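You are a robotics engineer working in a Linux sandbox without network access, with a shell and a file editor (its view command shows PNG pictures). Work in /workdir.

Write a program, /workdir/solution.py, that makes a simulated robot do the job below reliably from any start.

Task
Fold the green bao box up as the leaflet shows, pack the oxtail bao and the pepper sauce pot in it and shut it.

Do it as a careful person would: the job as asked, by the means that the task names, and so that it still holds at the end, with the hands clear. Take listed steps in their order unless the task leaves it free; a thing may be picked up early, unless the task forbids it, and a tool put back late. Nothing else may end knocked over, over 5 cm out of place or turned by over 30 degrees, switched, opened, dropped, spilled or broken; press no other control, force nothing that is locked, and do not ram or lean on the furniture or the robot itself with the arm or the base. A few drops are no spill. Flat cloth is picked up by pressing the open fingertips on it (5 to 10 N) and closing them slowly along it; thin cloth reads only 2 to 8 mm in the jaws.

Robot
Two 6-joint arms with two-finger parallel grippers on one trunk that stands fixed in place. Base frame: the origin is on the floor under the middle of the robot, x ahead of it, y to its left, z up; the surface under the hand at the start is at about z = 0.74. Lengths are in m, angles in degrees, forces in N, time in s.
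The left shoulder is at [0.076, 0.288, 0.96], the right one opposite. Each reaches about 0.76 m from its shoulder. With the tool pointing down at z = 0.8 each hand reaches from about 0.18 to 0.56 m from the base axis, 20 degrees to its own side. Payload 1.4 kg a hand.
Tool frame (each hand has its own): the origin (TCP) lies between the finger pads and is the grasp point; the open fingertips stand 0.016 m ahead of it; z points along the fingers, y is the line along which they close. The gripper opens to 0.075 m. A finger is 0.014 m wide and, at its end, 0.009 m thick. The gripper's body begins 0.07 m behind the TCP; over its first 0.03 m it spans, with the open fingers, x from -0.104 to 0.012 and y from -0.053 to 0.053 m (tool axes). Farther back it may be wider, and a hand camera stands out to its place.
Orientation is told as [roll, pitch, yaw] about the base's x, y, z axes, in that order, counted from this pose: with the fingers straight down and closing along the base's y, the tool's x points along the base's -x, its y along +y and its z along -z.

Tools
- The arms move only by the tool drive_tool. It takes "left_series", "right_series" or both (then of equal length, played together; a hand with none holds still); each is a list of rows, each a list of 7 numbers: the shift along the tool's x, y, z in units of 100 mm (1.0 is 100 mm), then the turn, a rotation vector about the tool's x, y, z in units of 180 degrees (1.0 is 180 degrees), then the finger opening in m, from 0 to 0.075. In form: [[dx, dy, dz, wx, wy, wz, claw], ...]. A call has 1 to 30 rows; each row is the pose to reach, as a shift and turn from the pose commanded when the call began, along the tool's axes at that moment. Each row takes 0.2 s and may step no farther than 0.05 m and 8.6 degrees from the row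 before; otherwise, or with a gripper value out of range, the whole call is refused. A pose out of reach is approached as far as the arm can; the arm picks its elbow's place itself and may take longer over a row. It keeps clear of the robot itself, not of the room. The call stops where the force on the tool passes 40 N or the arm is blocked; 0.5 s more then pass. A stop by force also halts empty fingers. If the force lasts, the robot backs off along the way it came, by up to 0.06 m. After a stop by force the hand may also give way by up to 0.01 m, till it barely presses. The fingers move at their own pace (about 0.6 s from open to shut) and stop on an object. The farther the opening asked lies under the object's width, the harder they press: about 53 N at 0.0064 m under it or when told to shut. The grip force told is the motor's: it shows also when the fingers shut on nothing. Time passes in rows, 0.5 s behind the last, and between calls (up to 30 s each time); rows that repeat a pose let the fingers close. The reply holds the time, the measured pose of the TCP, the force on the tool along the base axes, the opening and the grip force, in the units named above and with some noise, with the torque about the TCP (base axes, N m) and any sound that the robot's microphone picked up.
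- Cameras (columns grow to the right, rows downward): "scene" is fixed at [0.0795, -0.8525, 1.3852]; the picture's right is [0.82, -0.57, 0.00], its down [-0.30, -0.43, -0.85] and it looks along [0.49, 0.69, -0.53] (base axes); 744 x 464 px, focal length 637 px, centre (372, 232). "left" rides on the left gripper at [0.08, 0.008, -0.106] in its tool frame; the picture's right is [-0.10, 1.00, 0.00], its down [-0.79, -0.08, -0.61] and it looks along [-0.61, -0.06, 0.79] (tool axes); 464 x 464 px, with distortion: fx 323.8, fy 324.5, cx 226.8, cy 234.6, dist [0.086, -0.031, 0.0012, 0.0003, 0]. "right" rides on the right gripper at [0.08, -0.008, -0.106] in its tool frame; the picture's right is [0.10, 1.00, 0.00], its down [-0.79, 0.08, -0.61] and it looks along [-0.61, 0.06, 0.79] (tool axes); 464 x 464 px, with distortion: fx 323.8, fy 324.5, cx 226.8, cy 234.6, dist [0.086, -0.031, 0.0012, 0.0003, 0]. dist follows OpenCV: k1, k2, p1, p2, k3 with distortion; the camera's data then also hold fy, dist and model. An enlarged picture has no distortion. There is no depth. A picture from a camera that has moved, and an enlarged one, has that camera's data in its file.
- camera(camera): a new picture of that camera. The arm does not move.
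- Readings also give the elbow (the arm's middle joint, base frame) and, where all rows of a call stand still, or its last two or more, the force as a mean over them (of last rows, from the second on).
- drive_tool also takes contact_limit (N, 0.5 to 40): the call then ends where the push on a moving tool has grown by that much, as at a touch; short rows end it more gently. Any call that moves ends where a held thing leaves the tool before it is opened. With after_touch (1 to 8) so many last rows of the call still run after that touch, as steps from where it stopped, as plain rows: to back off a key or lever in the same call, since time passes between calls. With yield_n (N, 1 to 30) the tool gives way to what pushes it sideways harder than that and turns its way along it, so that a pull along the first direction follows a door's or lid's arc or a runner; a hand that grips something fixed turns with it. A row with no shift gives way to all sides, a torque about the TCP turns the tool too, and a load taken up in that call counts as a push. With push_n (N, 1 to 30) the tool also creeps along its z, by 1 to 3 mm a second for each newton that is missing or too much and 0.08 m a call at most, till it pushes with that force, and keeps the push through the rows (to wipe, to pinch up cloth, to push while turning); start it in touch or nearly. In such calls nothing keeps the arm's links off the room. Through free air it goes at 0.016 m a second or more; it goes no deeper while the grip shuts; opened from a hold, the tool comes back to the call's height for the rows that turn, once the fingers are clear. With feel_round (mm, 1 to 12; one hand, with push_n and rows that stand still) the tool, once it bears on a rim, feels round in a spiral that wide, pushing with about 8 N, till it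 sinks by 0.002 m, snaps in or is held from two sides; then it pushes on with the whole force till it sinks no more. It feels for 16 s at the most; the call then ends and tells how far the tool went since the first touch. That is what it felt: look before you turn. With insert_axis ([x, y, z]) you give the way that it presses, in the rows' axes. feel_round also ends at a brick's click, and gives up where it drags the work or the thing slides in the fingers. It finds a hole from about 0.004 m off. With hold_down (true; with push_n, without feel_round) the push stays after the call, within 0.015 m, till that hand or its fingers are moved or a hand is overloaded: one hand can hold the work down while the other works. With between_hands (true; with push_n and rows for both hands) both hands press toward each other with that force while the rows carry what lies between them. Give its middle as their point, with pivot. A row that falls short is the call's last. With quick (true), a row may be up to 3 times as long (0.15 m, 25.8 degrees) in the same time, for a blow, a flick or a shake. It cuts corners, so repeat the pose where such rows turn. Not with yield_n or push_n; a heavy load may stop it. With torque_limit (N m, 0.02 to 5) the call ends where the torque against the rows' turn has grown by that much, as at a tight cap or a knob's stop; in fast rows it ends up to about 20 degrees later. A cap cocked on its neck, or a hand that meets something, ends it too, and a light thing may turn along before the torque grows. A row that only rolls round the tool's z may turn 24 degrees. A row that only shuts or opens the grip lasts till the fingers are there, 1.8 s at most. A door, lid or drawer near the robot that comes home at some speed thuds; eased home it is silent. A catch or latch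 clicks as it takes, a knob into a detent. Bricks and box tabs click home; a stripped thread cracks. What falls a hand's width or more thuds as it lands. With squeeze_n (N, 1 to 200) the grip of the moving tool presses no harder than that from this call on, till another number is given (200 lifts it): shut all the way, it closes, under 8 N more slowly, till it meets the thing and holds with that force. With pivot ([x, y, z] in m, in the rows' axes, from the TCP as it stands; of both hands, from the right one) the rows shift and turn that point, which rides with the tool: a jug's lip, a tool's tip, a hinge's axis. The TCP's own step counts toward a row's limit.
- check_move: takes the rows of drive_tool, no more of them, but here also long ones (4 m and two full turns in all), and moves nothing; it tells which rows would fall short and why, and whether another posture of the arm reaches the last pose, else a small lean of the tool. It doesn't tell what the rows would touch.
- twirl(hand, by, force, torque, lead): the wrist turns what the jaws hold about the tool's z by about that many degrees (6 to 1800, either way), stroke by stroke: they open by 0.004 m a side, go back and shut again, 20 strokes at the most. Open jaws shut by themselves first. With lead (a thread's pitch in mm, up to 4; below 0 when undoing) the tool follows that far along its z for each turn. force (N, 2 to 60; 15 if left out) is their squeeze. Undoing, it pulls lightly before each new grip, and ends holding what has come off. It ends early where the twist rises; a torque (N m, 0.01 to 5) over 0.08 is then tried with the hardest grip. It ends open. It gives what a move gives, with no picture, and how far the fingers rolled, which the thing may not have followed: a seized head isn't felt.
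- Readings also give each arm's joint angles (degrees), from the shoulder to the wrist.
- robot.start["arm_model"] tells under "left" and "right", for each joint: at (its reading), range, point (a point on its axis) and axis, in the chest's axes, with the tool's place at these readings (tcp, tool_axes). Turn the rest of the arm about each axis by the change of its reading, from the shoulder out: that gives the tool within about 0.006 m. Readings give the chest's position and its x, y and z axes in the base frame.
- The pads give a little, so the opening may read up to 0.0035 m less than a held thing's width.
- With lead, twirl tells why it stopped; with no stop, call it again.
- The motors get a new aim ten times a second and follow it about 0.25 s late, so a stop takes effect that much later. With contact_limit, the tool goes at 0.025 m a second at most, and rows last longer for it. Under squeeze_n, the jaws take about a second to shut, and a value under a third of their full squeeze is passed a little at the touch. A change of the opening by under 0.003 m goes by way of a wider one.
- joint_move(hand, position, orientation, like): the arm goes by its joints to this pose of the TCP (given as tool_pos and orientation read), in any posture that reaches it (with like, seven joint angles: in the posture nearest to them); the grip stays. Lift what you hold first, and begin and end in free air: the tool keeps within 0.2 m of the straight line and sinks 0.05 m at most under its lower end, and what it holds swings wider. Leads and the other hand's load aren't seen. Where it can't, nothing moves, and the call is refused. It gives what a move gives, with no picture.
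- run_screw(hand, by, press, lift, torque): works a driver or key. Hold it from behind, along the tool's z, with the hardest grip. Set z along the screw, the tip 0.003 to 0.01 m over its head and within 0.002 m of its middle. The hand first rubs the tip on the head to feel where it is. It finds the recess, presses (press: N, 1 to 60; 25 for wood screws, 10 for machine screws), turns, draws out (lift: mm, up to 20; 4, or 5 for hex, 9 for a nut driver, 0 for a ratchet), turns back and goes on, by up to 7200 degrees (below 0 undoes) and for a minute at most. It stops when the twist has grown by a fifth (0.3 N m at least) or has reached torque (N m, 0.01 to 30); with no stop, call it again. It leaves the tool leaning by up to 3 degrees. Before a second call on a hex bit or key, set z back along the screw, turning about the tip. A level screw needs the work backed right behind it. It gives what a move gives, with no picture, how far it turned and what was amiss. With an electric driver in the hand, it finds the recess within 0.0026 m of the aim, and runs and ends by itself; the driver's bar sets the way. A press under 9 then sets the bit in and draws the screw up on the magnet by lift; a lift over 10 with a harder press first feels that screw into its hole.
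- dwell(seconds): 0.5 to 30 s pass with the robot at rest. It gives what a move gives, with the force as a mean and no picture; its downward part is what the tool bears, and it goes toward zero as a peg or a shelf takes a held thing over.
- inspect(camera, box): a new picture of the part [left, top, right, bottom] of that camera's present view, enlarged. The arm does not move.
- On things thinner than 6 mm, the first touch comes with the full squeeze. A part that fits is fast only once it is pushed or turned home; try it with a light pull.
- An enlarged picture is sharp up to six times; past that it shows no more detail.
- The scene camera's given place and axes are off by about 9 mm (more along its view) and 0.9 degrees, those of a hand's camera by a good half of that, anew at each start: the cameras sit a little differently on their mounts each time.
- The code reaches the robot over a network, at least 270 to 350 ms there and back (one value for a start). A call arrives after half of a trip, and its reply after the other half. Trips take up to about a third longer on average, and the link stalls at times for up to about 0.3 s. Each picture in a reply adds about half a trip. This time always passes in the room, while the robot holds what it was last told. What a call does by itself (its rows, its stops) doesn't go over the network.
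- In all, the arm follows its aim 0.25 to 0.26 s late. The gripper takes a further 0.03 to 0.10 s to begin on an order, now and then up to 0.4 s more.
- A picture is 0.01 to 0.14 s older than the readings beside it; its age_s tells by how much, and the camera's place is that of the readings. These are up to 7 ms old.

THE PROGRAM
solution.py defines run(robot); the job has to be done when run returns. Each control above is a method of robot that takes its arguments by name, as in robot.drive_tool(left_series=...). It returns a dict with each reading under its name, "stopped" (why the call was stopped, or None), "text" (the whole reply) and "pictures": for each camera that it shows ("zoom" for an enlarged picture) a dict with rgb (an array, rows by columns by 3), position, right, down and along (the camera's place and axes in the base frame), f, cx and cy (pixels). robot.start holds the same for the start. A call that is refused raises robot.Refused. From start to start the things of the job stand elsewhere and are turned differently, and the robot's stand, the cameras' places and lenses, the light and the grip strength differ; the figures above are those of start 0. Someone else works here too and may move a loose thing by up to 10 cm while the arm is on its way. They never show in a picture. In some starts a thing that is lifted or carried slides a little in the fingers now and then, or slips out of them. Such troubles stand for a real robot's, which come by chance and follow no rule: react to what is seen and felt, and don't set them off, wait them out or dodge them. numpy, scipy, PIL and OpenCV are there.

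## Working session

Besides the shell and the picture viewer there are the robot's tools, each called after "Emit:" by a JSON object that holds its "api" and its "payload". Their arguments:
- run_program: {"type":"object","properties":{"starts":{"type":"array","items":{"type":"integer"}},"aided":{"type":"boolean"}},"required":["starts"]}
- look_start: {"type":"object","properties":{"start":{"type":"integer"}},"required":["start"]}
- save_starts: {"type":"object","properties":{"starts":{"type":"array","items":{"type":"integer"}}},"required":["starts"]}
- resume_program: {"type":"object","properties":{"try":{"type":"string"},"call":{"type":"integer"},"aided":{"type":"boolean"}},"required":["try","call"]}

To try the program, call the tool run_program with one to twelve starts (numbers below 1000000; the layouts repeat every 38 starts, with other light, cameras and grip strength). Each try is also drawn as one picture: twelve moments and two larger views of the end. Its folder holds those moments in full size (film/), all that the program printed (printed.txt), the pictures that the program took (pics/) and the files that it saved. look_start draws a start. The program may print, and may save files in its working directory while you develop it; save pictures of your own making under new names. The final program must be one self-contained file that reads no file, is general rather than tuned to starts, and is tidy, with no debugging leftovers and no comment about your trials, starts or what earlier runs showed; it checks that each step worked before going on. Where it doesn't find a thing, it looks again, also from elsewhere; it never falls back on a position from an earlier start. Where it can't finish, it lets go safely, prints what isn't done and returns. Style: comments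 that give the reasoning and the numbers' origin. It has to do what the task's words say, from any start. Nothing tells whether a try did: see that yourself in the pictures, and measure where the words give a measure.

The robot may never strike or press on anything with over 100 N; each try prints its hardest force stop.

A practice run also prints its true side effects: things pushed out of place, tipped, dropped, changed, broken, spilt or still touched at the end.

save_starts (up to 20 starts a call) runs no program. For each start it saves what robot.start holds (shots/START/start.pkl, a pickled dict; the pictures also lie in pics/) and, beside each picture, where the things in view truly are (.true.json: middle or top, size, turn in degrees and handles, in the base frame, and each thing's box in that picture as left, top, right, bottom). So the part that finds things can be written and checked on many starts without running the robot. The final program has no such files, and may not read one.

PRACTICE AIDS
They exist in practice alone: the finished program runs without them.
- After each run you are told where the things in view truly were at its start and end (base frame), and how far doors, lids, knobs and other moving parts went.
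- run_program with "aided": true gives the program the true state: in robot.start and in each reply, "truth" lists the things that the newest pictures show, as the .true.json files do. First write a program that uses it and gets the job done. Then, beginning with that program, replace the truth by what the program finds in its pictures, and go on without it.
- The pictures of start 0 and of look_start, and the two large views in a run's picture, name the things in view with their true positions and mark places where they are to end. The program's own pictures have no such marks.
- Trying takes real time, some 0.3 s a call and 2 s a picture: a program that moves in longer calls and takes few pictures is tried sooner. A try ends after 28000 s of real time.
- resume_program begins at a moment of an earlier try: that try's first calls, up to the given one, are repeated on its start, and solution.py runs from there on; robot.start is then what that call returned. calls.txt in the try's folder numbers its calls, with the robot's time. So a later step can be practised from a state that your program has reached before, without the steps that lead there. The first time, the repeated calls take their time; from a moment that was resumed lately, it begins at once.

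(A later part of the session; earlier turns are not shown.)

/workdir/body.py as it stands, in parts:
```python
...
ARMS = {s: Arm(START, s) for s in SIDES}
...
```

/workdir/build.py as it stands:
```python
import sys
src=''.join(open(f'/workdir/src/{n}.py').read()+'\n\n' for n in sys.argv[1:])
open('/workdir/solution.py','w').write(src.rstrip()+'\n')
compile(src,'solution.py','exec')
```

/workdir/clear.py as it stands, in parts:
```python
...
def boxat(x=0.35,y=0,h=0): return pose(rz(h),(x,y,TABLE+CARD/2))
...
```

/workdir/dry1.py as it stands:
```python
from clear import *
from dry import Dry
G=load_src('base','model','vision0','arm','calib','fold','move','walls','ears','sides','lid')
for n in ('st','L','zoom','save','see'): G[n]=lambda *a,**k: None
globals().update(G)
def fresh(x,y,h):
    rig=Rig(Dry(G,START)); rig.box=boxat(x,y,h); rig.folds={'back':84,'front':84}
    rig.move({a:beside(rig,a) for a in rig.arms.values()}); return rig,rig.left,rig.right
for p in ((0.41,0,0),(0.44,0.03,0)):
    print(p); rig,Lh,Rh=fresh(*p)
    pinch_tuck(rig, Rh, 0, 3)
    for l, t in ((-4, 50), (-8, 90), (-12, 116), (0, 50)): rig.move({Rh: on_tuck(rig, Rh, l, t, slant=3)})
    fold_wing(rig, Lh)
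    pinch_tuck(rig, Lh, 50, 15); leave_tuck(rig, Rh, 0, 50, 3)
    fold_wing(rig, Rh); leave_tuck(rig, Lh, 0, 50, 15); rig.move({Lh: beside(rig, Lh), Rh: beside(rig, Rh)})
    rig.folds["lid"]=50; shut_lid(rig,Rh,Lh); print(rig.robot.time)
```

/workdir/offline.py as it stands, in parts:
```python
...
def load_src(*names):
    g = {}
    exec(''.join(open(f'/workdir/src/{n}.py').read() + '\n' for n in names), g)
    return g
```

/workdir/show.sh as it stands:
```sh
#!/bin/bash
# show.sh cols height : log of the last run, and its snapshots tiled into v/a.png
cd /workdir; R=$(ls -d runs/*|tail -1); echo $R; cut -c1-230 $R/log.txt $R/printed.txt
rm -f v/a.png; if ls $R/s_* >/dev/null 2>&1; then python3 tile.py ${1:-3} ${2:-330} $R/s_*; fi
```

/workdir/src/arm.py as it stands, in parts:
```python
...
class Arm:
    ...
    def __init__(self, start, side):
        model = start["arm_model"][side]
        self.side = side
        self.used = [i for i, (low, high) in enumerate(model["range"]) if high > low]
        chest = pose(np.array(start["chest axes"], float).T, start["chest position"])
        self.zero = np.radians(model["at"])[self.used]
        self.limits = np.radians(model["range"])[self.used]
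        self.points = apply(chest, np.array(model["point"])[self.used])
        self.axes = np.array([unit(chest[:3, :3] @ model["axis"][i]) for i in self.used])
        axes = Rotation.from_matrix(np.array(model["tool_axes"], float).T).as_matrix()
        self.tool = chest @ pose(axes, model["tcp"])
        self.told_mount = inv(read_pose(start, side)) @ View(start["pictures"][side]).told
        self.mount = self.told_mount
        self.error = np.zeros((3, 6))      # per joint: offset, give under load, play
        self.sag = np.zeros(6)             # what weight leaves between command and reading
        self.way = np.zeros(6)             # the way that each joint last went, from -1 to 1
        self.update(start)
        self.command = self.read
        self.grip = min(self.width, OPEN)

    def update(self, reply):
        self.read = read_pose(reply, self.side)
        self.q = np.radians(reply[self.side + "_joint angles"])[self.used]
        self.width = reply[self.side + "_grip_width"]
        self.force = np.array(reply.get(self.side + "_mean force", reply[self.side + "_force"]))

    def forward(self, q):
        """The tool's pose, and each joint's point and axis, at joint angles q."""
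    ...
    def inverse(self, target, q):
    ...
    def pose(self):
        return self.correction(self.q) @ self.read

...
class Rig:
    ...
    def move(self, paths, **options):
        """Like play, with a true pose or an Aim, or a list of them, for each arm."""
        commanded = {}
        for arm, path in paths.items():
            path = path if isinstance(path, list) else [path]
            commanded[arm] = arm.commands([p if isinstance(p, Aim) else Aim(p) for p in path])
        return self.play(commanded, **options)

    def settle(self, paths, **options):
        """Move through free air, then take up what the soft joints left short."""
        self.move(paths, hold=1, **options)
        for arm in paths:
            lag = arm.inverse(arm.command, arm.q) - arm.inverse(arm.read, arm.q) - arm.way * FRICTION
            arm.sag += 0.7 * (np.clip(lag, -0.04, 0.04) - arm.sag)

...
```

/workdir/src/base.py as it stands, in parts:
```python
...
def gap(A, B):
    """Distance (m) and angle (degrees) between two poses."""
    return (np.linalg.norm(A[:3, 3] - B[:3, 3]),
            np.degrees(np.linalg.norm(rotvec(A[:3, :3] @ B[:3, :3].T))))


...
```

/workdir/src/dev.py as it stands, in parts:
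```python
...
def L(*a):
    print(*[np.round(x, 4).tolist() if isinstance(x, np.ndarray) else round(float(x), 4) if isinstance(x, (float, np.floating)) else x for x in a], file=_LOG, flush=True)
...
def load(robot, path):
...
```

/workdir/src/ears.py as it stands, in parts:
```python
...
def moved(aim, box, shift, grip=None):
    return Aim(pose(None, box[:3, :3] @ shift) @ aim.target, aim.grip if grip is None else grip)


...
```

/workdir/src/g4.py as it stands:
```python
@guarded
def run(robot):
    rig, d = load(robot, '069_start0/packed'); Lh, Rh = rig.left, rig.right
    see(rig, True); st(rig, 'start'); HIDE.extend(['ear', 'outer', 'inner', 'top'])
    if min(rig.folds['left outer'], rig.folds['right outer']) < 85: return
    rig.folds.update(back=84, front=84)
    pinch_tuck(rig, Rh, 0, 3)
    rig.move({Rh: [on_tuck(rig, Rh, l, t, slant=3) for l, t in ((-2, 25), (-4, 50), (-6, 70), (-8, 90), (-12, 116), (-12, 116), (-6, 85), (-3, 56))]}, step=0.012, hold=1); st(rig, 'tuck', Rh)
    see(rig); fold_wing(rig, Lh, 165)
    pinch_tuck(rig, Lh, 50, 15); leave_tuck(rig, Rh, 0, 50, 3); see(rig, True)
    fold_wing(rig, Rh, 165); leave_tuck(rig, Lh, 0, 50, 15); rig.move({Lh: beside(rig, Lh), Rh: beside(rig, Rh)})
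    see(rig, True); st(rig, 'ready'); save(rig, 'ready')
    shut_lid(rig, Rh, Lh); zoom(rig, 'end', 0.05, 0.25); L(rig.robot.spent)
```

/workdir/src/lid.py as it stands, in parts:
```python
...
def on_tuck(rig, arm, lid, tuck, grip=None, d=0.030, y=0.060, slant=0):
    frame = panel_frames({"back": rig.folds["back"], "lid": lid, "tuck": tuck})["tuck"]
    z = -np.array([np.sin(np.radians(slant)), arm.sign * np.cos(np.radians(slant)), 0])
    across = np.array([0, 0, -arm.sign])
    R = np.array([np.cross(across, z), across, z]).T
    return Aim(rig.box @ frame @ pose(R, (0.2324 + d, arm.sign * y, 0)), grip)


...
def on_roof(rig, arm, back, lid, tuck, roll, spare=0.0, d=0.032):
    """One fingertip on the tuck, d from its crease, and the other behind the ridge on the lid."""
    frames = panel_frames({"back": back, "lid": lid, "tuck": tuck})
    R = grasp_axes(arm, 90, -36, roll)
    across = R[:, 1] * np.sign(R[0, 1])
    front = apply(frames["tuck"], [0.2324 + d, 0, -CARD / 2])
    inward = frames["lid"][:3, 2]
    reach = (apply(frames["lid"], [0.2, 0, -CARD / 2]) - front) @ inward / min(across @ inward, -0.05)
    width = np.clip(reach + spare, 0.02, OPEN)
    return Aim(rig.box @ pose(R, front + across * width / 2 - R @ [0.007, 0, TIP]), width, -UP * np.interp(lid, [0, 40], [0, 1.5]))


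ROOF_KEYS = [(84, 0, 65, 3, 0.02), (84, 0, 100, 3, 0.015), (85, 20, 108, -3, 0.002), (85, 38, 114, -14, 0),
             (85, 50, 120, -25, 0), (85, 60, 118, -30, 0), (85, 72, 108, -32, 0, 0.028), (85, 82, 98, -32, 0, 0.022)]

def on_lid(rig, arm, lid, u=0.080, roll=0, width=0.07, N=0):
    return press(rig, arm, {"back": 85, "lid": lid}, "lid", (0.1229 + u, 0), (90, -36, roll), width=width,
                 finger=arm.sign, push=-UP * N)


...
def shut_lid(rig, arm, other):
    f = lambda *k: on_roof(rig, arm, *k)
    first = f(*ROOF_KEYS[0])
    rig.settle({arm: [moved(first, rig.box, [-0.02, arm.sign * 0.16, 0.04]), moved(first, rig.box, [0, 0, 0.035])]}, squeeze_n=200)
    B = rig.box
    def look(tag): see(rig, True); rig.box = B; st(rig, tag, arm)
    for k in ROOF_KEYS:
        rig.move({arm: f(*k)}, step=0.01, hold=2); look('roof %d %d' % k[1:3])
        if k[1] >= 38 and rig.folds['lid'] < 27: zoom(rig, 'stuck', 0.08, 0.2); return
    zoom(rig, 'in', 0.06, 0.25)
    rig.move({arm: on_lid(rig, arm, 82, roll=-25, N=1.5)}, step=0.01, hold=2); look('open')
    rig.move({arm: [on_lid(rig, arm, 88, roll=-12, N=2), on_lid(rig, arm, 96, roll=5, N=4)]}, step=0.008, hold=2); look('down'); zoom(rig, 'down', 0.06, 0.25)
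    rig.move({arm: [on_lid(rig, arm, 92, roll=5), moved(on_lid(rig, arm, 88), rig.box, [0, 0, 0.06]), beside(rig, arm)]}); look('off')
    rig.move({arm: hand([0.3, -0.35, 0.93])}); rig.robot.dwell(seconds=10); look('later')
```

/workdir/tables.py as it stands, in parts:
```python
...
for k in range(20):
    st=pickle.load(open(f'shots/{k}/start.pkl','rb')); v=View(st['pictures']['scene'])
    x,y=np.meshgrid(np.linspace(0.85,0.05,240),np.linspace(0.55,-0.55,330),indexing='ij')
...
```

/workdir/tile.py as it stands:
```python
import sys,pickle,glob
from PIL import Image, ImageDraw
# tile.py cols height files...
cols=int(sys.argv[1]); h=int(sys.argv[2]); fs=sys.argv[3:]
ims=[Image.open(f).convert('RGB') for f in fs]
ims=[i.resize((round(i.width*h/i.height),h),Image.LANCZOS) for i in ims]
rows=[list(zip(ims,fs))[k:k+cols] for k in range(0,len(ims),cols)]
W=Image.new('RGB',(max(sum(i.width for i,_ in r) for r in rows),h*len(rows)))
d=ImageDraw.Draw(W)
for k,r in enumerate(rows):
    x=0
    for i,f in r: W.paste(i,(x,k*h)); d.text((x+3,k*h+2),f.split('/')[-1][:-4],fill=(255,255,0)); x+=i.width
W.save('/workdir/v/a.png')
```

Emit:
{"api": "resume_program", "payload": {"try": "069_start0", "call": 315, "aided": true}}

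```text
start 0: the program ran to its end; ended at 856 s after 56 calls; force stops 0; side effects: none; picture: runs/073_start0/film.png
truly, at the start (base frame, m): green bao box middle [0.37, -0.074, 0.741], turned -84.0 degrees; oxtail bao middle [0.436, 0.278, 0.761], turned 51.0 degrees; green bao box inside top [0.374, -0.074, 0.742], turned -84.0 degrees; pepper sauce pot middle [0.504, -0.331, 0.756], turned -177.0 degrees; green bao box left wall top middle [0.354, 0.085, 0.741], turned to 0.0 degrees (shut 90.0, open 0.0); green bao box left outer wall middle [0.358, 0.049, 0.741], turned to -0.0 degrees (shut 90.0, open 0.0); green bao box left inner wall middle [0.351, 0.12, 0.741], turned to 0.0 degrees (shut 90.0, open 0.0); green bao box left front ear middle [0.272, 0.029, 0.741], turned to -0.0 degrees (shut 90.0, open 0.0); green bao box left back ear middle [0.446, 0.047, 0.741], turned to 0.0 degrees (shut 90.0, open 0.0); green bao box right wall top middle [0.387, -0.234, 0.741], turned to 0.0 degrees (shut 90.0, open 0.0); green bao box right inner wall middle [0.39, -0.269, 0.741], turned to 0.0 degrees (shut 90.0, open 0.0); green bao box right outer wall middle [0.383, -0.198, 0.741], turned to -0.0 degrees (shut 90.0, open 0.0); green bao box right front ear middle [0.294, -0.196, 0.741], turned to -0.0 degrees (shut 90.0, open 0.0); green bao box front wall middle [0.282, -0.083, 0.741], turned to 0.0 degrees (shut 90.0, open 0.0); green bao box right back ear middle [0.469, -0.178, 0.741], turned to 0.0 degrees (shut 90.0, open 0.0); green bao box back wall middle [0.46, -0.065, 0.741], turned to -0.0 degrees (shut 90.0, open 0.0)
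truly, at the end (base frame, m): green bao box middle [0.436, -0.014, 0.741], turned -100.0 degrees; oxtail bao middle [0.442, 0.011, 0.763], turned -98.0 degrees; pepper sauce pot middle [0.42, -0.055, 0.758], turned -147.0 degrees; green bao box left wall top middle [0.451, 0.074, 0.808], turned to 85.3 degrees (shut 90.0, open 0.0); green bao box left lid wing middle [0.452, 0.067, 0.822], turned to 90.6 degrees (shut 90.0, open 0.0); green bao box left front ear middle [0.417, 0.079, 0.775], turned to 89.5 degrees (shut 90.0, open 0.0); green bao box left outer wall middle [0.451, 0.076, 0.775], turned to 89.6 degrees (shut 90.0, open 0.0); green bao box left inner wall middle [0.45, 0.071, 0.775], turned to 94.1 degrees (shut 90.0, open 0.0); green bao box left back ear middle [0.484, 0.068, 0.775], turned to 89.5 degrees (shut 90.0, open 0.0); green bao box tuck flap middle [0.381, -0.004, 0.874], turned to 37.9 degrees (shut 90.0, open 0.0); green bao box lid middle [0.454, -0.017, 0.841], turned to 57.7 degrees (shut 90.0, open 0.0); green bao box front wall middle [0.378, -0.004, 0.774], turned to 85.4 degrees (shut 90.0, open 0.0); green bao box back wall middle [0.494, -0.024, 0.774], turned to 84.7 degrees (shut 90.0, open 0.0); green bao box right wall top middle [0.42, -0.101, 0.808], turned to 86.1 degrees (shut 90.0, open 0.0); green bao box right lid wing middle [0.424, -0.095, 0.822], turned to 90.4 degrees (shut 90.0, open 0.0); green bao box right front ear middle [0.387, -0.095, 0.775], turned to 89.5 degrees (shut 90.0, open 0.0)
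truly, parts that move: green bao box left wall top turns from 90 (shut) to 0 (open) degrees: 0 at the start, 0 to 85.5 on the way, 85.3 at the end; green bao box left outer wall turns from 90 (shut) to 0 (open) degrees: -0 at the start, -0 to 89.6 on the way, 89.6 at the end; green bao box left inner wall turns from 90 (shut) to 0 (open) degrees: 0 at the start, 0 to 94.1 on the way, 94.1 at the end; green bao box left front ear turns from 90 (shut) to 0 (open) degrees: -0 at the start, -0 to 89.5 on the way, 89.5 at the end; green bao box left back ear turns from 90 (shut) to 0 (open) degrees: 0 at the start, 0 to 89.5 on the way, 89.5 at the end; green bao box right wall top turns from 90 (shut) to 0 (open) degrees: 0 at the start, 0 to 86.3 on the way, 86.1 at the end; green bao box right inner wall turns from 90 (shut) to 0 (open) degrees: 0 at the start, 0 to 93.2 on the way, 93.2 at the end; green bao box right outer wall turns from 90 (shut) to 0 (open) degrees: -0 at the start, -0 to 89.6 on the way, 89.6 at the end
```

```bash
cd /workdir && ./show.sh 3 360 | tail -16
```

```text
#339 eased r [66, -151, 118] F [1, 0, 0] w 50.9 0.1 bw=84 fw=85 llw=91 l=2 rlw=90 tf=47 box [423, 1] -1.6
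#342 ready bw=84 fw=85 llw=91 rlw=90 tf=47 box [423, 1] -1.6
== saved ready at call 342
#345 roof 0 65 r [79, 15, 195] F [-5, -2, -1] w 49.8 0.0 bw=84 fw=85 llw=91 rlw=90 tf=47 box [423, 1] -1.2
#347 roof 0 100 r [65, 22, 187] F [2, 2, 2] w 47.9 0.1 bw=84 fw=85 llw=91 l=5 rlw=90 tf=78 box [423, -6] -2.0
#349 roof 20 108 r [24, 19, 169] F [4, 1, 3] w 34.2 0.1 bw=84 fw=85 llw=91 l=24 rlw=90 tf=93 box [423, -6] -2.0
#351 roof 38 114 r [-3, 16, 141] F [2, 2, 3] w 31.1 1.1 bw=84 fw=85 llw=91 l=39 rlw=90 tf=106 box [423, -6] -2.0
#353 roof 50 120 r [-16, 14, 123] F [1, 2, 2] w 33.1 0.6 bw=84 fw=85 llw=91 l=54 rlw=90 tf=108 box [423, -6] -2.0
#355 roof 60 118 r [-36, 10, 107] F [0, 0, 1] w 35.4 0.1 bw=84 fw=85 llw=91 l=68 rlw=90 tf=84 box [435, -14] -10.0
#357 roof 72 108 r [-44, 8, 89] F [0, 0, 2] w 37.7 1.1 bw=84 fw=85 llw=91 l=80 rlw=90 tf=70 box [435, -14] -9.8
#359 roof 82 98 r [-48, 8, 82] F [0, -1, 4] w 37.7 0.6 bw=84 fw=85 llw=91 l=84 rlw=90 tf=61 box [436, -14] -9.8
#362 open r [-65, 19, 75] F [0, -1, 1] w 69.9 0.1 bw=84 fw=85 llw=91 l=86 rlw=90 tf=53 box [436, -14] -9.8
#364 down r [-70, 10, 77] F [0, 0, 4] w 69.9 0.4 bw=84 fw=85 llw=91 l=93 rlw=90 tf=16 box [436, -14] -9.8
#367 off r [5, -202, 133] F [-2, 0, 0] w 0.2 37.8 bw=84 fw=85 llw=91 l=58 rlw=90 tf=16 box [436, -14] -9.8
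#370 later r [-76, -351, 189] F [-1, 0, -1] w 0.2 37.8 bw=85 fw=85 llw=91 l=58 rlw=90 tf=38 box [436, -14] -9.7
{'camera': 26.780972719192505, 'drive_tool': 120.29875588417053, 'inspect': 3.950920581817627, 'dwell': 5.488746643066406}
```

View /workdir/v/a.png

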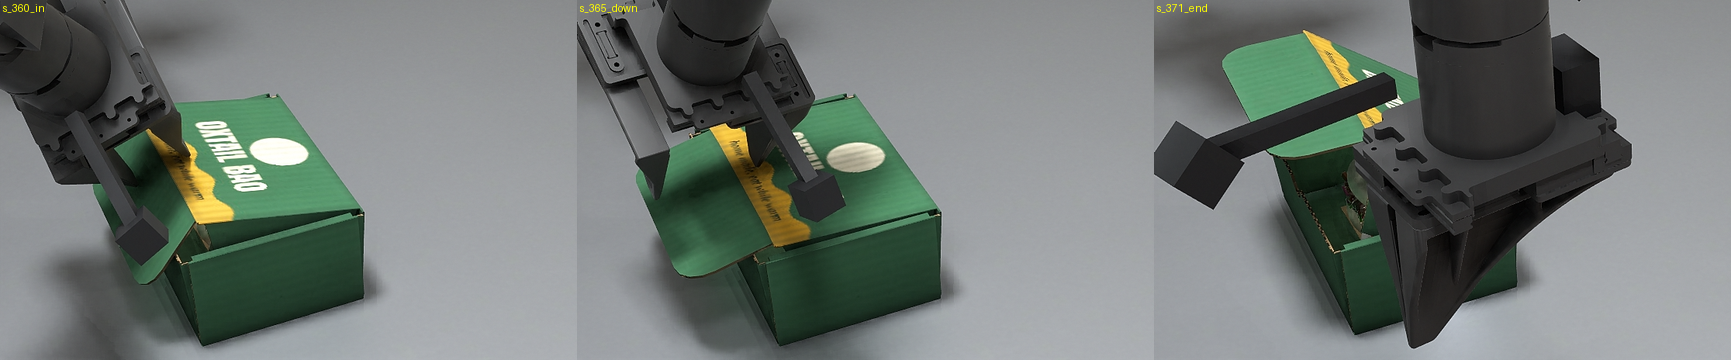

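```bash
cd /workdir; python3 - <<'E'
import pickle,glob,numpy as np
np.set_printoptions(precision=2,suppress=True,linewidth=200)
for f in sorted(glob.glob('runs/*/*.pkl'))[-40:]:
    if 'kd' in f: continue
    try: d=pickle.load(open(f,'rb'))
    except Exception as e: print(f,e); continue
    if 'arms' in d and 'sag' in d['arms']['left']: print(f, np.degrees(d['arms']['left']['sag']), np.degrees(d['arms']['right']['sag']))
E
sed -n 330,360p runs/073_start0/calls.txt | cut -c1-200; cat offline.py
```

```text
runs/038_start0/back1.pkl [ 0.06  0.03  0.01 -0.36 -0.19  0.26] [-0.02 -0.16 -0.39  0.66 -0.18 -0.21]
runs/038_start0/wing.pkl [ 0.07  0.09 -0.12 -0.12  0.07 -0.01] [-0.04  0.04 -0.23  0.24 -0.04 -0.28]
runs/039_start0/rears.pkl [ 2.13  1.5  -0.98  0.97  2.13  2.07] [-0.47  0.26 -0.73  0.63  0.4  -0.38]
runs/039_start0/walls.pkl [ 1.75 -0.35  2.07 -2.11  1.75  1.54] [ 0.22  0.13 -0.42  0.07  0.14  0.3 ]
runs/041_start0/walls.pkl [ 0.19  0.03 -0.13 -0.39  0.12  0.39] [ 0.33 -0.08 -0.21  0.13  0.02  0.13]
runs/044_start0/walls.pkl [ 0.16 -0.02 -0.24  0.07 -0.03  0.08] [ 0.24  0.07 -0.26  0.03 -0.1   0.13]
runs/048_start0/rears.pkl [ 0.02 -0.03 -0.36  0.22  0.11  0.02] [ 0.07  0.13 -0.4   0.51  0.06 -0.19]
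runs/048_start0/walls.pkl [ 0.07 -0.05 -0.25 -0.08 -0.04 -0.01] [ 0.26 -0.05 -0.15 -0.08 -0.01 -0.01]
runs/049_start0/walls.pkl [ 0.09  0.08 -0.21 -0.21 -0.07  0.14] [ 0.24  0.22 -0.47  0.25 -0.04  0.12]
runs/050_start0/walls.pkl [ 0.06  0.13 -0.57  0.23 -0.18 -0.09] [ 0.17 -0.02 -0.16  0.19 -0.02  0.  ]
runs/051_start0/ears.pkl [-0.01  0.16 -0.35  0.27 -0.01 -0.  ] [ 0.17 -0.16  0.   -0.03  0.06  0.16]
runs/051_start0/walls.pkl [ 0.03 -0.   -0.5  -0.   -0.13 -0.11] [ 0.09  0.1  -0.41  0.41  0.03  0.02]
runs/055_start0/rolled.pkl [ 0.1   0.04 -0.51  0.38  0.05  0.03] [ 0.17 -0.16  0.   -0.03  0.06  0.16]
runs/056_start0/rolled.pkl [ 0.23  0.2  -0.49  0.22  0.29  0.25] [ 0.09  0.04 -0.28  0.26 -0.08 -0.11]
runs/057_start0/rolled.pkl [ 0.21  0.27 -0.59  0.44  0.23  0.17] [ 0.09  0.02 -0.27  0.46 -0.02  0.12]
runs/058_start0/rolled.pkl [ 0.09  0.09 -0.22  0.14  0.09 -0.08] [ 0.05  0.01 -0.13  0.07 -0.03  0.08]
runs/059_start0/rolled.pkl [-0.14 -0.01 -0.02 -0.2  -0.21 -0.14] [ 0.09  0.17 -0.44  0.46  0.01 -0.13]
runs/060_start0/held.pkl [-0.16  0.05 -0.14 -0.07 -0.24 -0.17] [ 0.08  0.27 -0.47  0.18 -0.03  0.18]
runs/060_start0/rolled.pkl [-0.16  0.05 -0.14 -0.07 -0.24 -0.17] [ 0.08  0.06 -0.19  0.24 -0.04 -0.06]
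runs/061_start0/held.pkl [-0.11  0.07 -0.24 -0.02 -0.15 -0.19] [ 0.   -0.07  0.08 -0.28 -0.02 -0.03]
runs/061_start0/rolled.pkl [-0.11  0.07 -0.24 -0.02 -0.15 -0.19] [ 0.06  0.05 -0.14  0.11 -0.11 -0.01]
runs/062_start0/held.pkl [-0.11  0.1  -0.27  0.01 -0.13 -0.13] [ 0.01  0.49 -1.07  0.86 -0.06 -0.35]
runs/062_start0/rolled.pkl [-0.11  0.1  -0.27  0.01 -0.13 -0.13] [ 0.02  0.12 -0.79  0.89 -0.23 -0.03]
runs/063_start0/held.pkl [-0.04  0.05 -0.14  0.33  0.11 -0.11] [ 0.04  0.04 -0.25  0.48 -0.07 -0.01]
runs/063_start0/rolled.pkl [ 0.09  0.02 -0.29  0.2   0.14  0.  ] [ 0.04  0.04 -0.25  0.48 -0.07 -0.01]
runs/064_start0/held.pkl [ 0.06  0.38 -0.82  0.8  -0.05 -0.31] [ 0.06 -0.   -0.3   0.28 -0.08  0.18]
runs/064_start0/rolled.pkl [-0.    0.2  -0.3   0.09 -0.17 -0.17] [ 0.06 -0.   -0.3   0.28 -0.08  0.18]
runs/064_start0/stood.pkl [-0.01  0.16 -0.35  0.27 -0.01 -0.  ] [ 0.06 -0.   -0.3   0.28 -0.08  0.18]
runs/065_start0/held.pkl [ 0.02  0.25 -0.5   0.25 -0.17 -0.01] [-0.02 -0.08 -0.15  0.08 -0.17 -0.16]
runs/065_start0/rolled.pkl [ 0.14  0.05 -0.13 -0.16  0.22  0.2 ] [-0.02 -0.08 -0.15  0.08 -0.17 -0.16]
runs/065_start0/stood.pkl [-0.01  0.16 -0.35  0.27 -0.01 -0.  ] [-0.02 -0.08 -0.15  0.08 -0.17 -0.16]
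runs/066_start0/both.pkl [ 0.02  0.19 -0.39  0.32 -0.04 -0.07] [ 0.04  0.11 -0.5   0.36 -0.19 -0.01]
runs/066_start0/one.pkl [ 0.02  0.19 -0.39  0.32 -0.04 -0.07] [ 0.04 -0.02 -0.11  0.05 -0.19 -0.02]
runs/069_start0/both.pkl [ 0.05  0.19 -0.25 -0.04 -0.04 -0.  ] [ 0.08  0.18 -0.43  0.24 -0.07  0.09]
runs/069_start0/one.pkl [ 0.05  0.19 -0.25 -0.04 -0.04 -0.  ] [ 0.12  0.1  -0.24  0.25  0.11  0.04]
runs/069_start0/packed.pkl [ 0.12 -0.24 -0.23 -0.04  0.02  0.22] [ 0.05  0.02 -0.35  0.39 -0.02 -0.08]
runs/070_start0/ready.pkl [ 0.07 -0.03 -0.34  0.18  0.14 -0.03] [ 0.15  0.05 -0.18  0.18 -0.03 -0.12]
runs/071_start0/ready.pkl [-0.   -0.09 -0.39  0.47 -0.13 -0.07] [ 0.06 -0.24  0.35 -0.08  0.08  0.17]
runs/072_start0/ready.pkl [ 0.13 -0.09 -0.04 -0.37  0.09  0.29] [ 0.05  0.33 -0.57  0.94 -0.03 -0.38]
runs/073_start0/ready.pkl [ 0.16 -0.1  -0.32  0.4   0.08  0.05] [-0.01  0.27 -0.26  0.76 -0.14 -0.61]
330 784.3 s drive_tool
331 786.6 s drive_tool
332 786.9 s camera
333 789.8 s drive_tool
334 791.1 s drive_tool
335 794.9 s drive_tool
336 795.3 s camera
337 798.2 s drive_tool
338 798.5 s camera
339 801.7 s drive_tool
340 804.0 s drive_tool
341 806.3 s drive_tool
342 806.6 s camera
343 810.1 s drive_tool
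344 812.2 s drive_tool
345 812.5 s camera
346 814.8 s drive_tool
347 815.1 s camera
348 817.8 s drive_tool
349 818.1 s camera
350 820.4 s drive_tool
351 820.7 s camera
352 822.8 s drive_tool
353 823.1 s camera
354 825.5 s drive_tool
355 825.8 s camera
356 828.4 s drive_tool
357 828.7 s camera
358 830.5 s drive_tool
359 830.9 s camera
360 831.4 s inspect
import pickle, numpy as np
def load_src(*names):
    g = {}
    exec(''.join(open(f'/workdir/src/{n}.py').read() + '\n' for n in names), g)
    return g
```

```bash
cd /workdir && cat > /tmp/c.py <<'E'
import sys; sys.path.insert(0,'/workdir')
from clear import *
G=load_src('base','model','vision0','arm','calib','fold','move','walls','ears','sides','lid'); globals().update(G)
class R: pass
rig=R(); rig.folds={'back':84}
Lh,Rh=ARMS['left'],ARMS['right']
print(np.degrees(Rh.limits).T, np.degrees(Rh.zero))
for x in (0.40,0.42):
  rig.box=boxat(x,0,0)
  for slant in (3,15,25):
    q=Rh.zero; out=[]
    for l,t in ((0,0),(0,30),(0,60),(0,80),(0,95),(0,110)):
        T=on_tuck(rig,Rh,l,t,slant=slant).target; q=Rh.inverse(T,q); out.append(np.round(np.degrees(q)[2:]).astype(int).tolist()+([] if gap(Rh.forward(q)[0],T)[0]<1e-3 else ['X']))
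    print(x,slant,out)
  for roll in (3,-10,-20):
    out=[]
    for k,up in (((84,0,55,roll,0.03),0.025),((84,0,55,roll,0.03),0),((84,0,100,roll,0.02),0)):
        T=moved(on_roof(rig,Rh,*k),rig.box,[0,0,up]).target; q=Rh.inverse(T,Rh.zero); out.append(np.round(np.degrees(q)[2:]).astype(int).tolist()+([] if gap(Rh.forward(q)[0],T)[0]<1e-3 else ['X']))
    print(x,'roof',roll,out)
E
python3 /tmp/c.py
```

```text
[[-148.  -88.    2.  -88.    2. -118.]
 [ 173.  118.  175.   88.  178.  118.]] [ 9.87 13.28 88.36 78.49 89.78  9.91]
0.4 3 [[110, -36, 10, -11], [123, -48, 13, -36], [133, -65, 15, -61], [136, -78, 16, -77], [136, -87, 16, -89], [134, -94, 16, -101]]
0.4 15 [[93, 21, 18, -48], [118, -13, 24, -58], [136, -48, 29, -71], [143, -73, 31, -81], [143, -91, 32, -89], [139, -106, 31, -98]]
0.4 25 [[82, 41, 27, -58], [115, 0, 35, -63], [138, -41, 42, -73], [147, -72, 46, -82], [147, -94, 46, -90], [143, -112, 46, -97]]
0.4 roof 3 [[26, 83, 57, -57], [41, 72, 57, -57], [55, 63, 57, -57]]
0.4 roof -10 [[65, 53, 66, -49], [71, 47, 66, -49], [79, 40, 66, -49]]
0.4 roof -20 [[80, 38, 74, -45], [85, 32, 74, -45], [92, 26, 75, -44]]
0.42 3 [[104, -33, 10, -11], [117, -45, 12, -37], [128, -63, 14, -61], [131, -75, 15, -77], [131, -83, 15, -89], [129, -90, 15, -101]]
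0.42 15 [[86, 25, 18, -50], [113, -10, 24, -59], [132, -46, 28, -71], [138, -70, 30, -82], [138, -88, 31, -89], [135, -102, 30, -97]]
0.42 25 [[74, 45, 27, -59], [110, 3, 34, -64], [134, -39, 41, -74], [142, -69, 44, -82], [143, -91, 45, -90], [138, -108, 45, -97]]
0.42 roof 3 [[17, 87, 57, -59, 'X'], [26, 80, 57, -59, 'X'], [43, 69, 57, -58]]
0.42 roof -10 [[56, 57, 65, -51], [63, 51, 65, -51], [72, 43, 66, -50]]
0.42 roof -20 [[74, 40, 73, -46], [79, 35, 73, -46], [86, 28, 74, -45]]
```

```bash
cd /workdir && python3 - <<'E'
s=open('/workdir/src/lid.py').read()
i=s.index('ROOF_KEYS = '); j=s.index('def on_lid(')
s=s[:i]+'''ROOF_KEYS = [(84, 0, 55, -12, 0.03), (84, 0, 100, -10, 0.015), (85, 18, 118, -10, 0.0), (85, 38, 125, -17, 0),
             (85, 54, 125, -27, 0), (85, 66, 119, -32, 0), (85, 74, 110, -32, 0, 0.029), (85, 82, 100, -32, 0, 0.024)]


'''+s[j:]
s=s.replace("np.interp(lid, [0, 40], [0, 1.5])","np.interp(lid, [0, 40], [0, 0.6])").replace("moved(first, rig.box, [0, 0, 0.035])","moved(first, rig.box, [-0.003, 0, 0.028])")
s=s.replace("rig.move({arm: f(*k)}, step=0.01, hold=2); look('roof %d %d' % k[1:3])","rig.move({arm: f(*k)}, step=0.01, hold=2); look('roof %d %d' % k[1:3]); L('   miss', np.round((arm.pose[:3, 3] - f(*k).target[:3, 3]) * 1000), np.round(np.degrees(arm.sag), 2))")
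open('/workdir/src/lid.py','w').write(s)
s=open('/workdir/src/arm.py').read()
s=s.replace("arm.sag += 0.7 * (np.clip(lag, -0.04, 0.04) - arm.sag)","arm.sag += 0.3 * (np.clip(lag, -0.012, 0.012) - arm.sag)")
open('/workdir/src/arm.py','w').write(s)
s=open('/workdir/src/g4.py').read()
s=s.replace("((-2, 25), (-4, 50), (-6, 70), (-8, 90), (-12, 116), (-12, 116), (-6, 85), (-3, 56))","((0, 25), (0, 50), (-1, 70), (-2, 85), (-3, 98), (-3, 98), (-1, 70), (0, 46))").replace("Lh, 50, 15","Lh, 44, 15").replace("0, 50, ","0, 44, ")
open('/workdir/src/g4.py','w').write(s)
E
python3 dry1.py; python3 build.py base model vision0 arm calib dev see0 fold move walls ears sides lid g4
```

```text
(0.41, 0, 0)
#7 right margin 2 joint 4 row 3/3  
98.30000000000001
(0.44, 0.03, 0)
#9 left margin 2 joint 6 row 6/9  fold_wing:888
98.10000000000001
```

Emit:
{"api": "resume_program", "payload": {"try": "069_start0", "call": 315, "aided": true}}

```text
start 0: the program ran to its end; ended at 856 s after 56 calls; force stops 0; side effects: none; picture: runs/074_start0/film.png
truly, at the start (base frame, m): green bao box middle [0.37, -0.074, 0.741], turned -84.0 degrees; oxtail bao middle [0.436, 0.278, 0.761], turned 51.0 degrees; green bao box inside top [0.374, -0.074, 0.742], turned -84.0 degrees; pepper sauce pot middle [0.504, -0.331, 0.756], turned -177.0 degrees; green bao box left wall top middle [0.354, 0.085, 0.741], turned to 0.0 degrees (shut 90.0, open 0.0); green bao box left outer wall middle [0.358, 0.049, 0.741], turned to -0.0 degrees (shut 90.0, open 0.0); green bao box left inner wall middle [0.351, 0.12, 0.741], turned to 0.0 degrees (shut 90.0, open 0.0); green bao box left front ear middle [0.272, 0.029, 0.741], turned to -0.0 degrees (shut 90.0, open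 0.0); green bao box left back ear middle [0.446, 0.047, 0.741], turned to 0.0 degrees (shut 90.0, open 0.0); green bao box right wall top middle [0.387, -0.234, 0.741], turned to 0.0 degrees (shut 90.0, open 0.0); green bao box right inner wall middle [0.39, -0.269, 0.741], turned to 0.0 degrees (shut 90.0, open 0.0); green bao box right outer wall middle [0.383, -0.198, 0.741], turned to -0.0 degrees (shut 90.0, open 0.0); green bao box right front ear middle [0.294, -0.196, 0.741], turned to -0.0 degrees (shut 90.0, open 0.0); green bao box front wall middle [0.282, -0.083, 0.741], turned to 0.0 degrees (shut 90.0, open 0.0); green bao box right back ear middle [0.469, -0.178, 0.741], turned to 0.0 degrees (shut 90.0, open 0.0); green bao box back wall middle [0.46, -0.065, 0.741], turned to -0.0 degrees (shut 90.0, open 0.0)
truly, at the end (base frame, m): green bao box middle [0.429, 0.003, 0.741], turned -95.0 degrees; oxtail bao middle [0.435, 0.028, 0.763], turned -94.0 degrees; pepper sauce pot middle [0.42, -0.04, 0.758], turned -142.0 degrees; green bao box left wall top middle [0.437, 0.092, 0.808], turned to 85.3 degrees (shut 90.0, open 0.0); green bao box left outer wall middle [0.437, 0.094, 0.775], turned to 89.6 degrees (shut 90.0, open 0.0); green bao box left front ear middle [0.403, 0.095, 0.775], turned to 89.5 degrees (shut 90.0, open 0.0); green bao box left lid wing middle [0.442, 0.085, 0.784], turned to 90.0 degrees (shut 90.0, open 0.0); green bao box left inner wall middle [0.437, 0.089, 0.775], turned to 94.1 degrees (shut 90.0, open 0.0); green bao box left back ear middle [0.471, 0.088, 0.775], turned to 89.5 degrees (shut 90.0, open 0.0); green bao box lid middle [0.436, 0.002, 0.809], turned to 93.8 degrees (shut 90.0, open 0.0); green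 bao box tuck flap middle [0.378, 0.008, 0.78], turned to 84.7 degrees (shut 90.0, open 0.0); green bao box front wall middle [0.37, 0.009, 0.774], turned to 85.3 degrees (shut 90.0, open 0.0); green bao box back wall middle [0.487, -0.002, 0.774], turned to 84.7 degrees (shut 90.0, open 0.0); green bao box right wall top middle [0.42, -0.085, 0.808], turned to 86.1 degrees (shut 90.0, open 0.0); green bao box right lid wing middle [0.427, -0.08, 0.784], turned to 89.3 degrees (shut 90.0, open 0.0); green bao box right inner wall middle [0.42, -0.082, 0.775], turned to 93.2 degrees (shut 90.0, open 0.0)
truly, parts that move: green bao box left wall top turns from 90 (shut) to 0 (open) degrees: 0 at the start, 0 to 85.5 on the way, 85.3 at the end; green bao box left outer wall turns from 90 (shut) to 0 (open) degrees: -0 at the start, -0 to 89.6 on the way, 89.6 at the end; green bao box left inner wall turns from 90 (shut) to 0 (open) degrees: 0 at the start, 0 to 94.1 on the way, 94.1 at the end; green bao box left front ear turns from 90 (shut) to 0 (open) degrees: -0 at the start, -0 to 89.5 on the way, 89.5 at the end; green bao box left back ear turns from 90 (shut) to 0 (open) degrees: 0 at the start, 0 to 89.5 on the way, 89.5 at the end; green bao box right wall top turns from 90 (shut) to 0 (open) degrees: 0 at the start, 0 to 86.3 on the way, 86.1 at the end; green bao box right inner wall turns from 90 (shut) to 0 (open) degrees: 0 at the start, 0 to 93.2 on the way, 93.2 at the end; green bao box right outer wall turns from 90 (shut) to 0 (open) degrees: -0 at the start, -0 to 89.6 on the way, 89.6 at the end
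```

```bash
cd /workdir && ./show.sh 3 360 | tail -36
```

```text
resume right off by [0.001, 0.5558]
#316 start lbe=90 lfe=90 liw=94 low=90 lwt=86 rbe=90 rfe=90 riw=93 row=90 rwt=86 box [414, -1] -0.6
#319 pinched r [77, -47, 203] F [1, -1, 1] w 1.1 32.2 bw=84 box [414, 0] -0.6
#320 tuck r [47, -47, 199] F [0, 0, 0] w 1.1 32.1 bw=84 l=4 tf=42 box [425, 1] -1.6
#322 behind l [93, 123, 121] F [4, 2, -1] w 0.0 41.2 bw=84 l=4 tf=42 box [425, 1] -1.7
#324 wing 100 l [70, 84, 119] F [3, 3, 0] w 54.9 0.1 bw=84 llw=88 tf=44 box [419, -1] -1.2
#326 wing 165 l [60, 54, 120] F [-1, 1, 0] w 11.0 0.8 bw=84 fw=85 llw=165 l=2 tf=43 box [423, -1] -1.4
#327 eased l [66, 150, 121] F [-4, -2, 0] w 51.8 0.0 bw=84 fw=85 llw=90 l=3 tf=43 box [424, -2] -1.6
#330 pinched l [54, 45, 194] F [-1, 0, 0] w 0.8 42.1 bw=84 fw=85 llw=90 l=2 tf=42 box [425, -1] -2.2
#334 behind r [92, -122, 124] F [4, -2, -1] w 0.2 40.4 bw=84 fw=85 llw=90 l=2 tf=41 box [424, -1] -1.9
#336 wing 100 r [67, -84, 119] F [1, -2, 0] w 54.9 0.0 bw=84 fw=85 llw=90 rlw=90 tf=43 box [419, 0] -1.9
#338 wing 165 r [60, -59, 119] F [-1, -2, 0] w 10.9 1.0 bw=84 fw=85 llw=90 l=2 rlw=163 tf=41 box [426, 2] -1.7
#339 eased r [66, -151, 121] F [-4, 3, 1] w 51.4 0.1 bw=84 fw=85 llw=90 l=2 rlw=89 tf=41 box [426, 2] -1.3
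#342 ready bw=84 fw=85 llw=90 rlw=89 tf=41 box [426, 2] -1.6
== saved ready at call 342
#345 roof 0 55 r [81, 3, 210] F [1, 1, 2] w 57.8 0.0 bw=84 fw=85 llw=90 l=2 rlw=89 tf=52 box [426, 2] -1.7
   miss [2.0, 0.0, 4.0] [0.04, 0.05, -0.25, 0.23, -0.08, 0.01]
#347 roof 0 100 r [68, 6, 190] F [1, 0, 2] w 49.2 0.1 bw=84 fw=85 llw=90 l=3 rlw=89 tf=85 box [426, 2] -1.7
   miss [1.0, 2.0, 8.0] [0.04, 0.05, -0.25, 0.23, -0.08, 0.01]
#349 roof 18 118 r [34, 6, 173] F [3, 0, 4] w 30.1 0.1 bw=84 fw=85 llw=90 l=16 rlw=89 tf=102 box [426, 2] -1.6
   miss [7.0, 1.0, 14.0] [0.04, 0.05, -0.25, 0.23, -0.08, 0.01]
#351 roof 38 125 r [9, 6, 148] F [1, 1, 2] w 29.8 1.3 bw=84 fw=85 llw=90 l=30 rlw=89 tf=121 box [426, 2] -1.4
   miss [5.0, 3.0, 11.0] [0.04, 0.05, -0.25, 0.23, -0.08, 0.01]
#353 roof 54 125 r [-7, 7, 125] F [1, 1, 2] w 31.2 0.9 bw=85 fw=85 llw=90 l=48 rlw=89 tf=125 box [426, 2] -1.4
   miss [3.0, 6.0, 8.0] [0.04, 0.05, -0.25, 0.23, -0.08, 0.01]
#355 roof 66 119 r [-22, 6, 106] F [1, 1, 2] w 37.0 1.7 bw=85 fw=85 llw=90 l=63 rlw=89 tf=115 box [431, 1] -3.9
   miss [3.0, 6.0, 6.0] [0.04, 0.05, -0.25, 0.23, -0.08, 0.01]
#357 roof 74 110 r [-28, 4, 94] F [-1, -1, 2] w 39.2 1.1 bw=85 fw=85 llw=90 l=73 rlw=89 tf=102 box [431, 1] -3.9
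   miss [2.0, 4.0, 4.0] [0.04, 0.05, -0.25, 0.23, -0.08, 0.01]
#359 roof 82 100 r [-35, 1, 81] F [0, 0, 2] w 40.3 0.7 bw=85 fw=85 llw=90 l=83 rlw=89 tf=92 box [432, 1] -3.9
   miss [1.0, 1.0, 1.0] [0.04, 0.05, -0.25, 0.23, -0.08, 0.01]
#362 open r [-51, 9, 76] F [-1, -2, 1] w 70.1 0.2 bw=85 fw=85 llw=90 l=84 rlw=89 tf=91 box [429, 3] -5.7
#364 down r [-61, -5, 71] F [-2, -1, 3] w 70.0 0.0 bw=85 fw=85 llw=90 l=97 rlw=89 tf=82 box [429, 3] -5.3
#367 off r [1, -217, 134] F [-3, 1, -1] w 0.0 39.1 bw=85 fw=85 llw=90 l=94 rlw=89 tf=82 box [429, 3] -5.4
#370 later r [-96, -362, 190] F [1, 0, 0] w 0.0 38.8 bw=85 fw=85 llw=90 l=94 rlw=89 tf=85 box [429, 3] -5.2
{'camera': 27.7053542137146, 'drive_tool': 122.29696655273438, 'inspect': 4.525163412094116, 'dwell': 6.8516154289245605}
```

View /workdir/v/a.png

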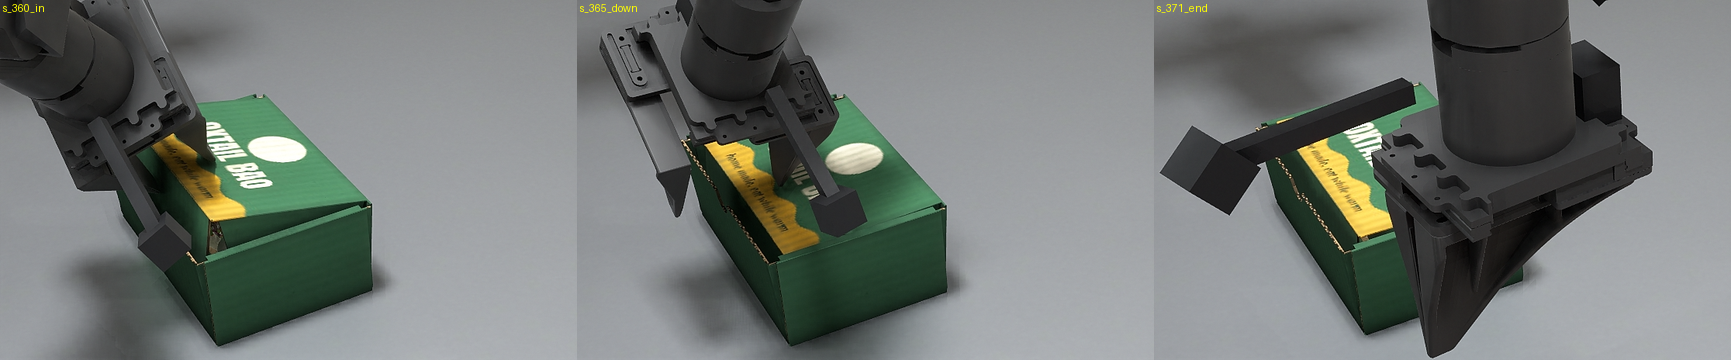

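```bash
cd /workdir
cp -r src src_074; python3 - <<'E'
import pickle,cv2,numpy as np
ims=[]
for k in range(20):
    s=pickle.load(open(f'shots/{k}/start.pkl','rb')); p=s['pictures']['scene']
    im=cv2.resize(p['rgb'][...,::-1],(480,300),interpolation=cv2.INTER_AREA); cv2.putText(im,str(k),(5,20),0,0.7,(0,255,255),2); ims.append(im)
    print(k,np.round(p['position'],2),np.round(p['along'],2),round(p['f']),p['rgb'].shape, np.round(s['chest position'],3))
cv2.imwrite('v/a.png',np.vstack([np.hstack(ims[i:i+4]) for i in range(0,20,4)]))
E
```

```text
0 [ 0.08 -0.85  1.39] [ 0.49  0.69 -0.53] 637 (464, 744, 3) [0.   0.   0.96]
1 [0.05 0.39 2.14] [ 0.24 -0.32 -0.92] 637 (464, 744, 3) [0.   0.   0.96]
2 [0.03 0.01 1.82] [ 0.38 -0.   -0.93] 637 (464, 744, 3) [-0.   -0.    0.96]
3 [ 0.25 -0.27  1.82] [ 0.22  0.19 -0.96] 637 (464, 744, 3) [-0.   -0.    0.96]
4 [ 0.1  -0.07  1.83] [ 0.31  0.06 -0.95] 544 (464, 744, 3) [ 0.   -0.    0.96]
5 [ 0.21 -0.02  1.87] [ 0.23  0.03 -0.97] 621 (464, 744, 3) [0.   0.   0.96]
6 [ 0.1  -0.19  1.84] [ 0.25  0.26 -0.93] 536 (464, 744, 3) [-0.    0.    0.96]
7 [ 0.2  -0.32  1.82] [ 0.24  0.2  -0.95] 637 (464, 744, 3) [-0.   -0.    0.96]
8 [ 0.25 -0.18  1.86] [ 0.24  0.03 -0.97] 575 (464, 744, 3) [-0.   -0.    0.96]
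9 [ 0.09 -0.02  1.85] [ 0.33  0.04 -0.94] 637 (464, 744, 3) [ 0.   -0.    0.96]
10 [ 0.16 -0.33  1.84] [ 0.29  0.25 -0.92] 497 (464, 744, 3) [-0.    0.    0.96]
11 [ 0.24 -0.65  1.66] [ 0.34  0.54 -0.77] 575 (464, 744, 3) [-0.   -0.    0.96]
12 [ 0.07 -1.1   1.59] [ 0.24  0.79 -0.57] 637 (464, 744, 3) [-0.    0.    0.96]
13 [ 0.26 -0.    1.87] [ 0.15  0.03 -0.99] 568 (464, 744, 3) [-0.    0.    0.96]
14 [ 0.21 -0.04  1.85] [ 0.2   0.   -0.98] 603 (464, 744, 3) [0.   0.   0.96]
15 [ 0.03 -0.14  1.81] [ 0.39  0.11 -0.91] 637 (464, 744, 3) [-0.    0.    0.96]
16 [ 0.23 -0.76  1.5 ] [ 0.25  0.68 -0.68] 588 (464, 744, 3) [ 0.   -0.    0.96]
17 [0.15 0.26 1.85] [ 0.37 -0.28 -0.89] 581 (464, 744, 3) [ 0.   -0.    0.96]
18 [ 0.23 -0.    1.83] [ 0.16  0.09 -0.98] 494 (464, 744, 3) [-0.    0.    0.96]
19 [ 0.19 -0.1   1.84] [ 0.26  0.03 -0.96] 637 (464, 744, 3) [-0.    0.    0.96]
```

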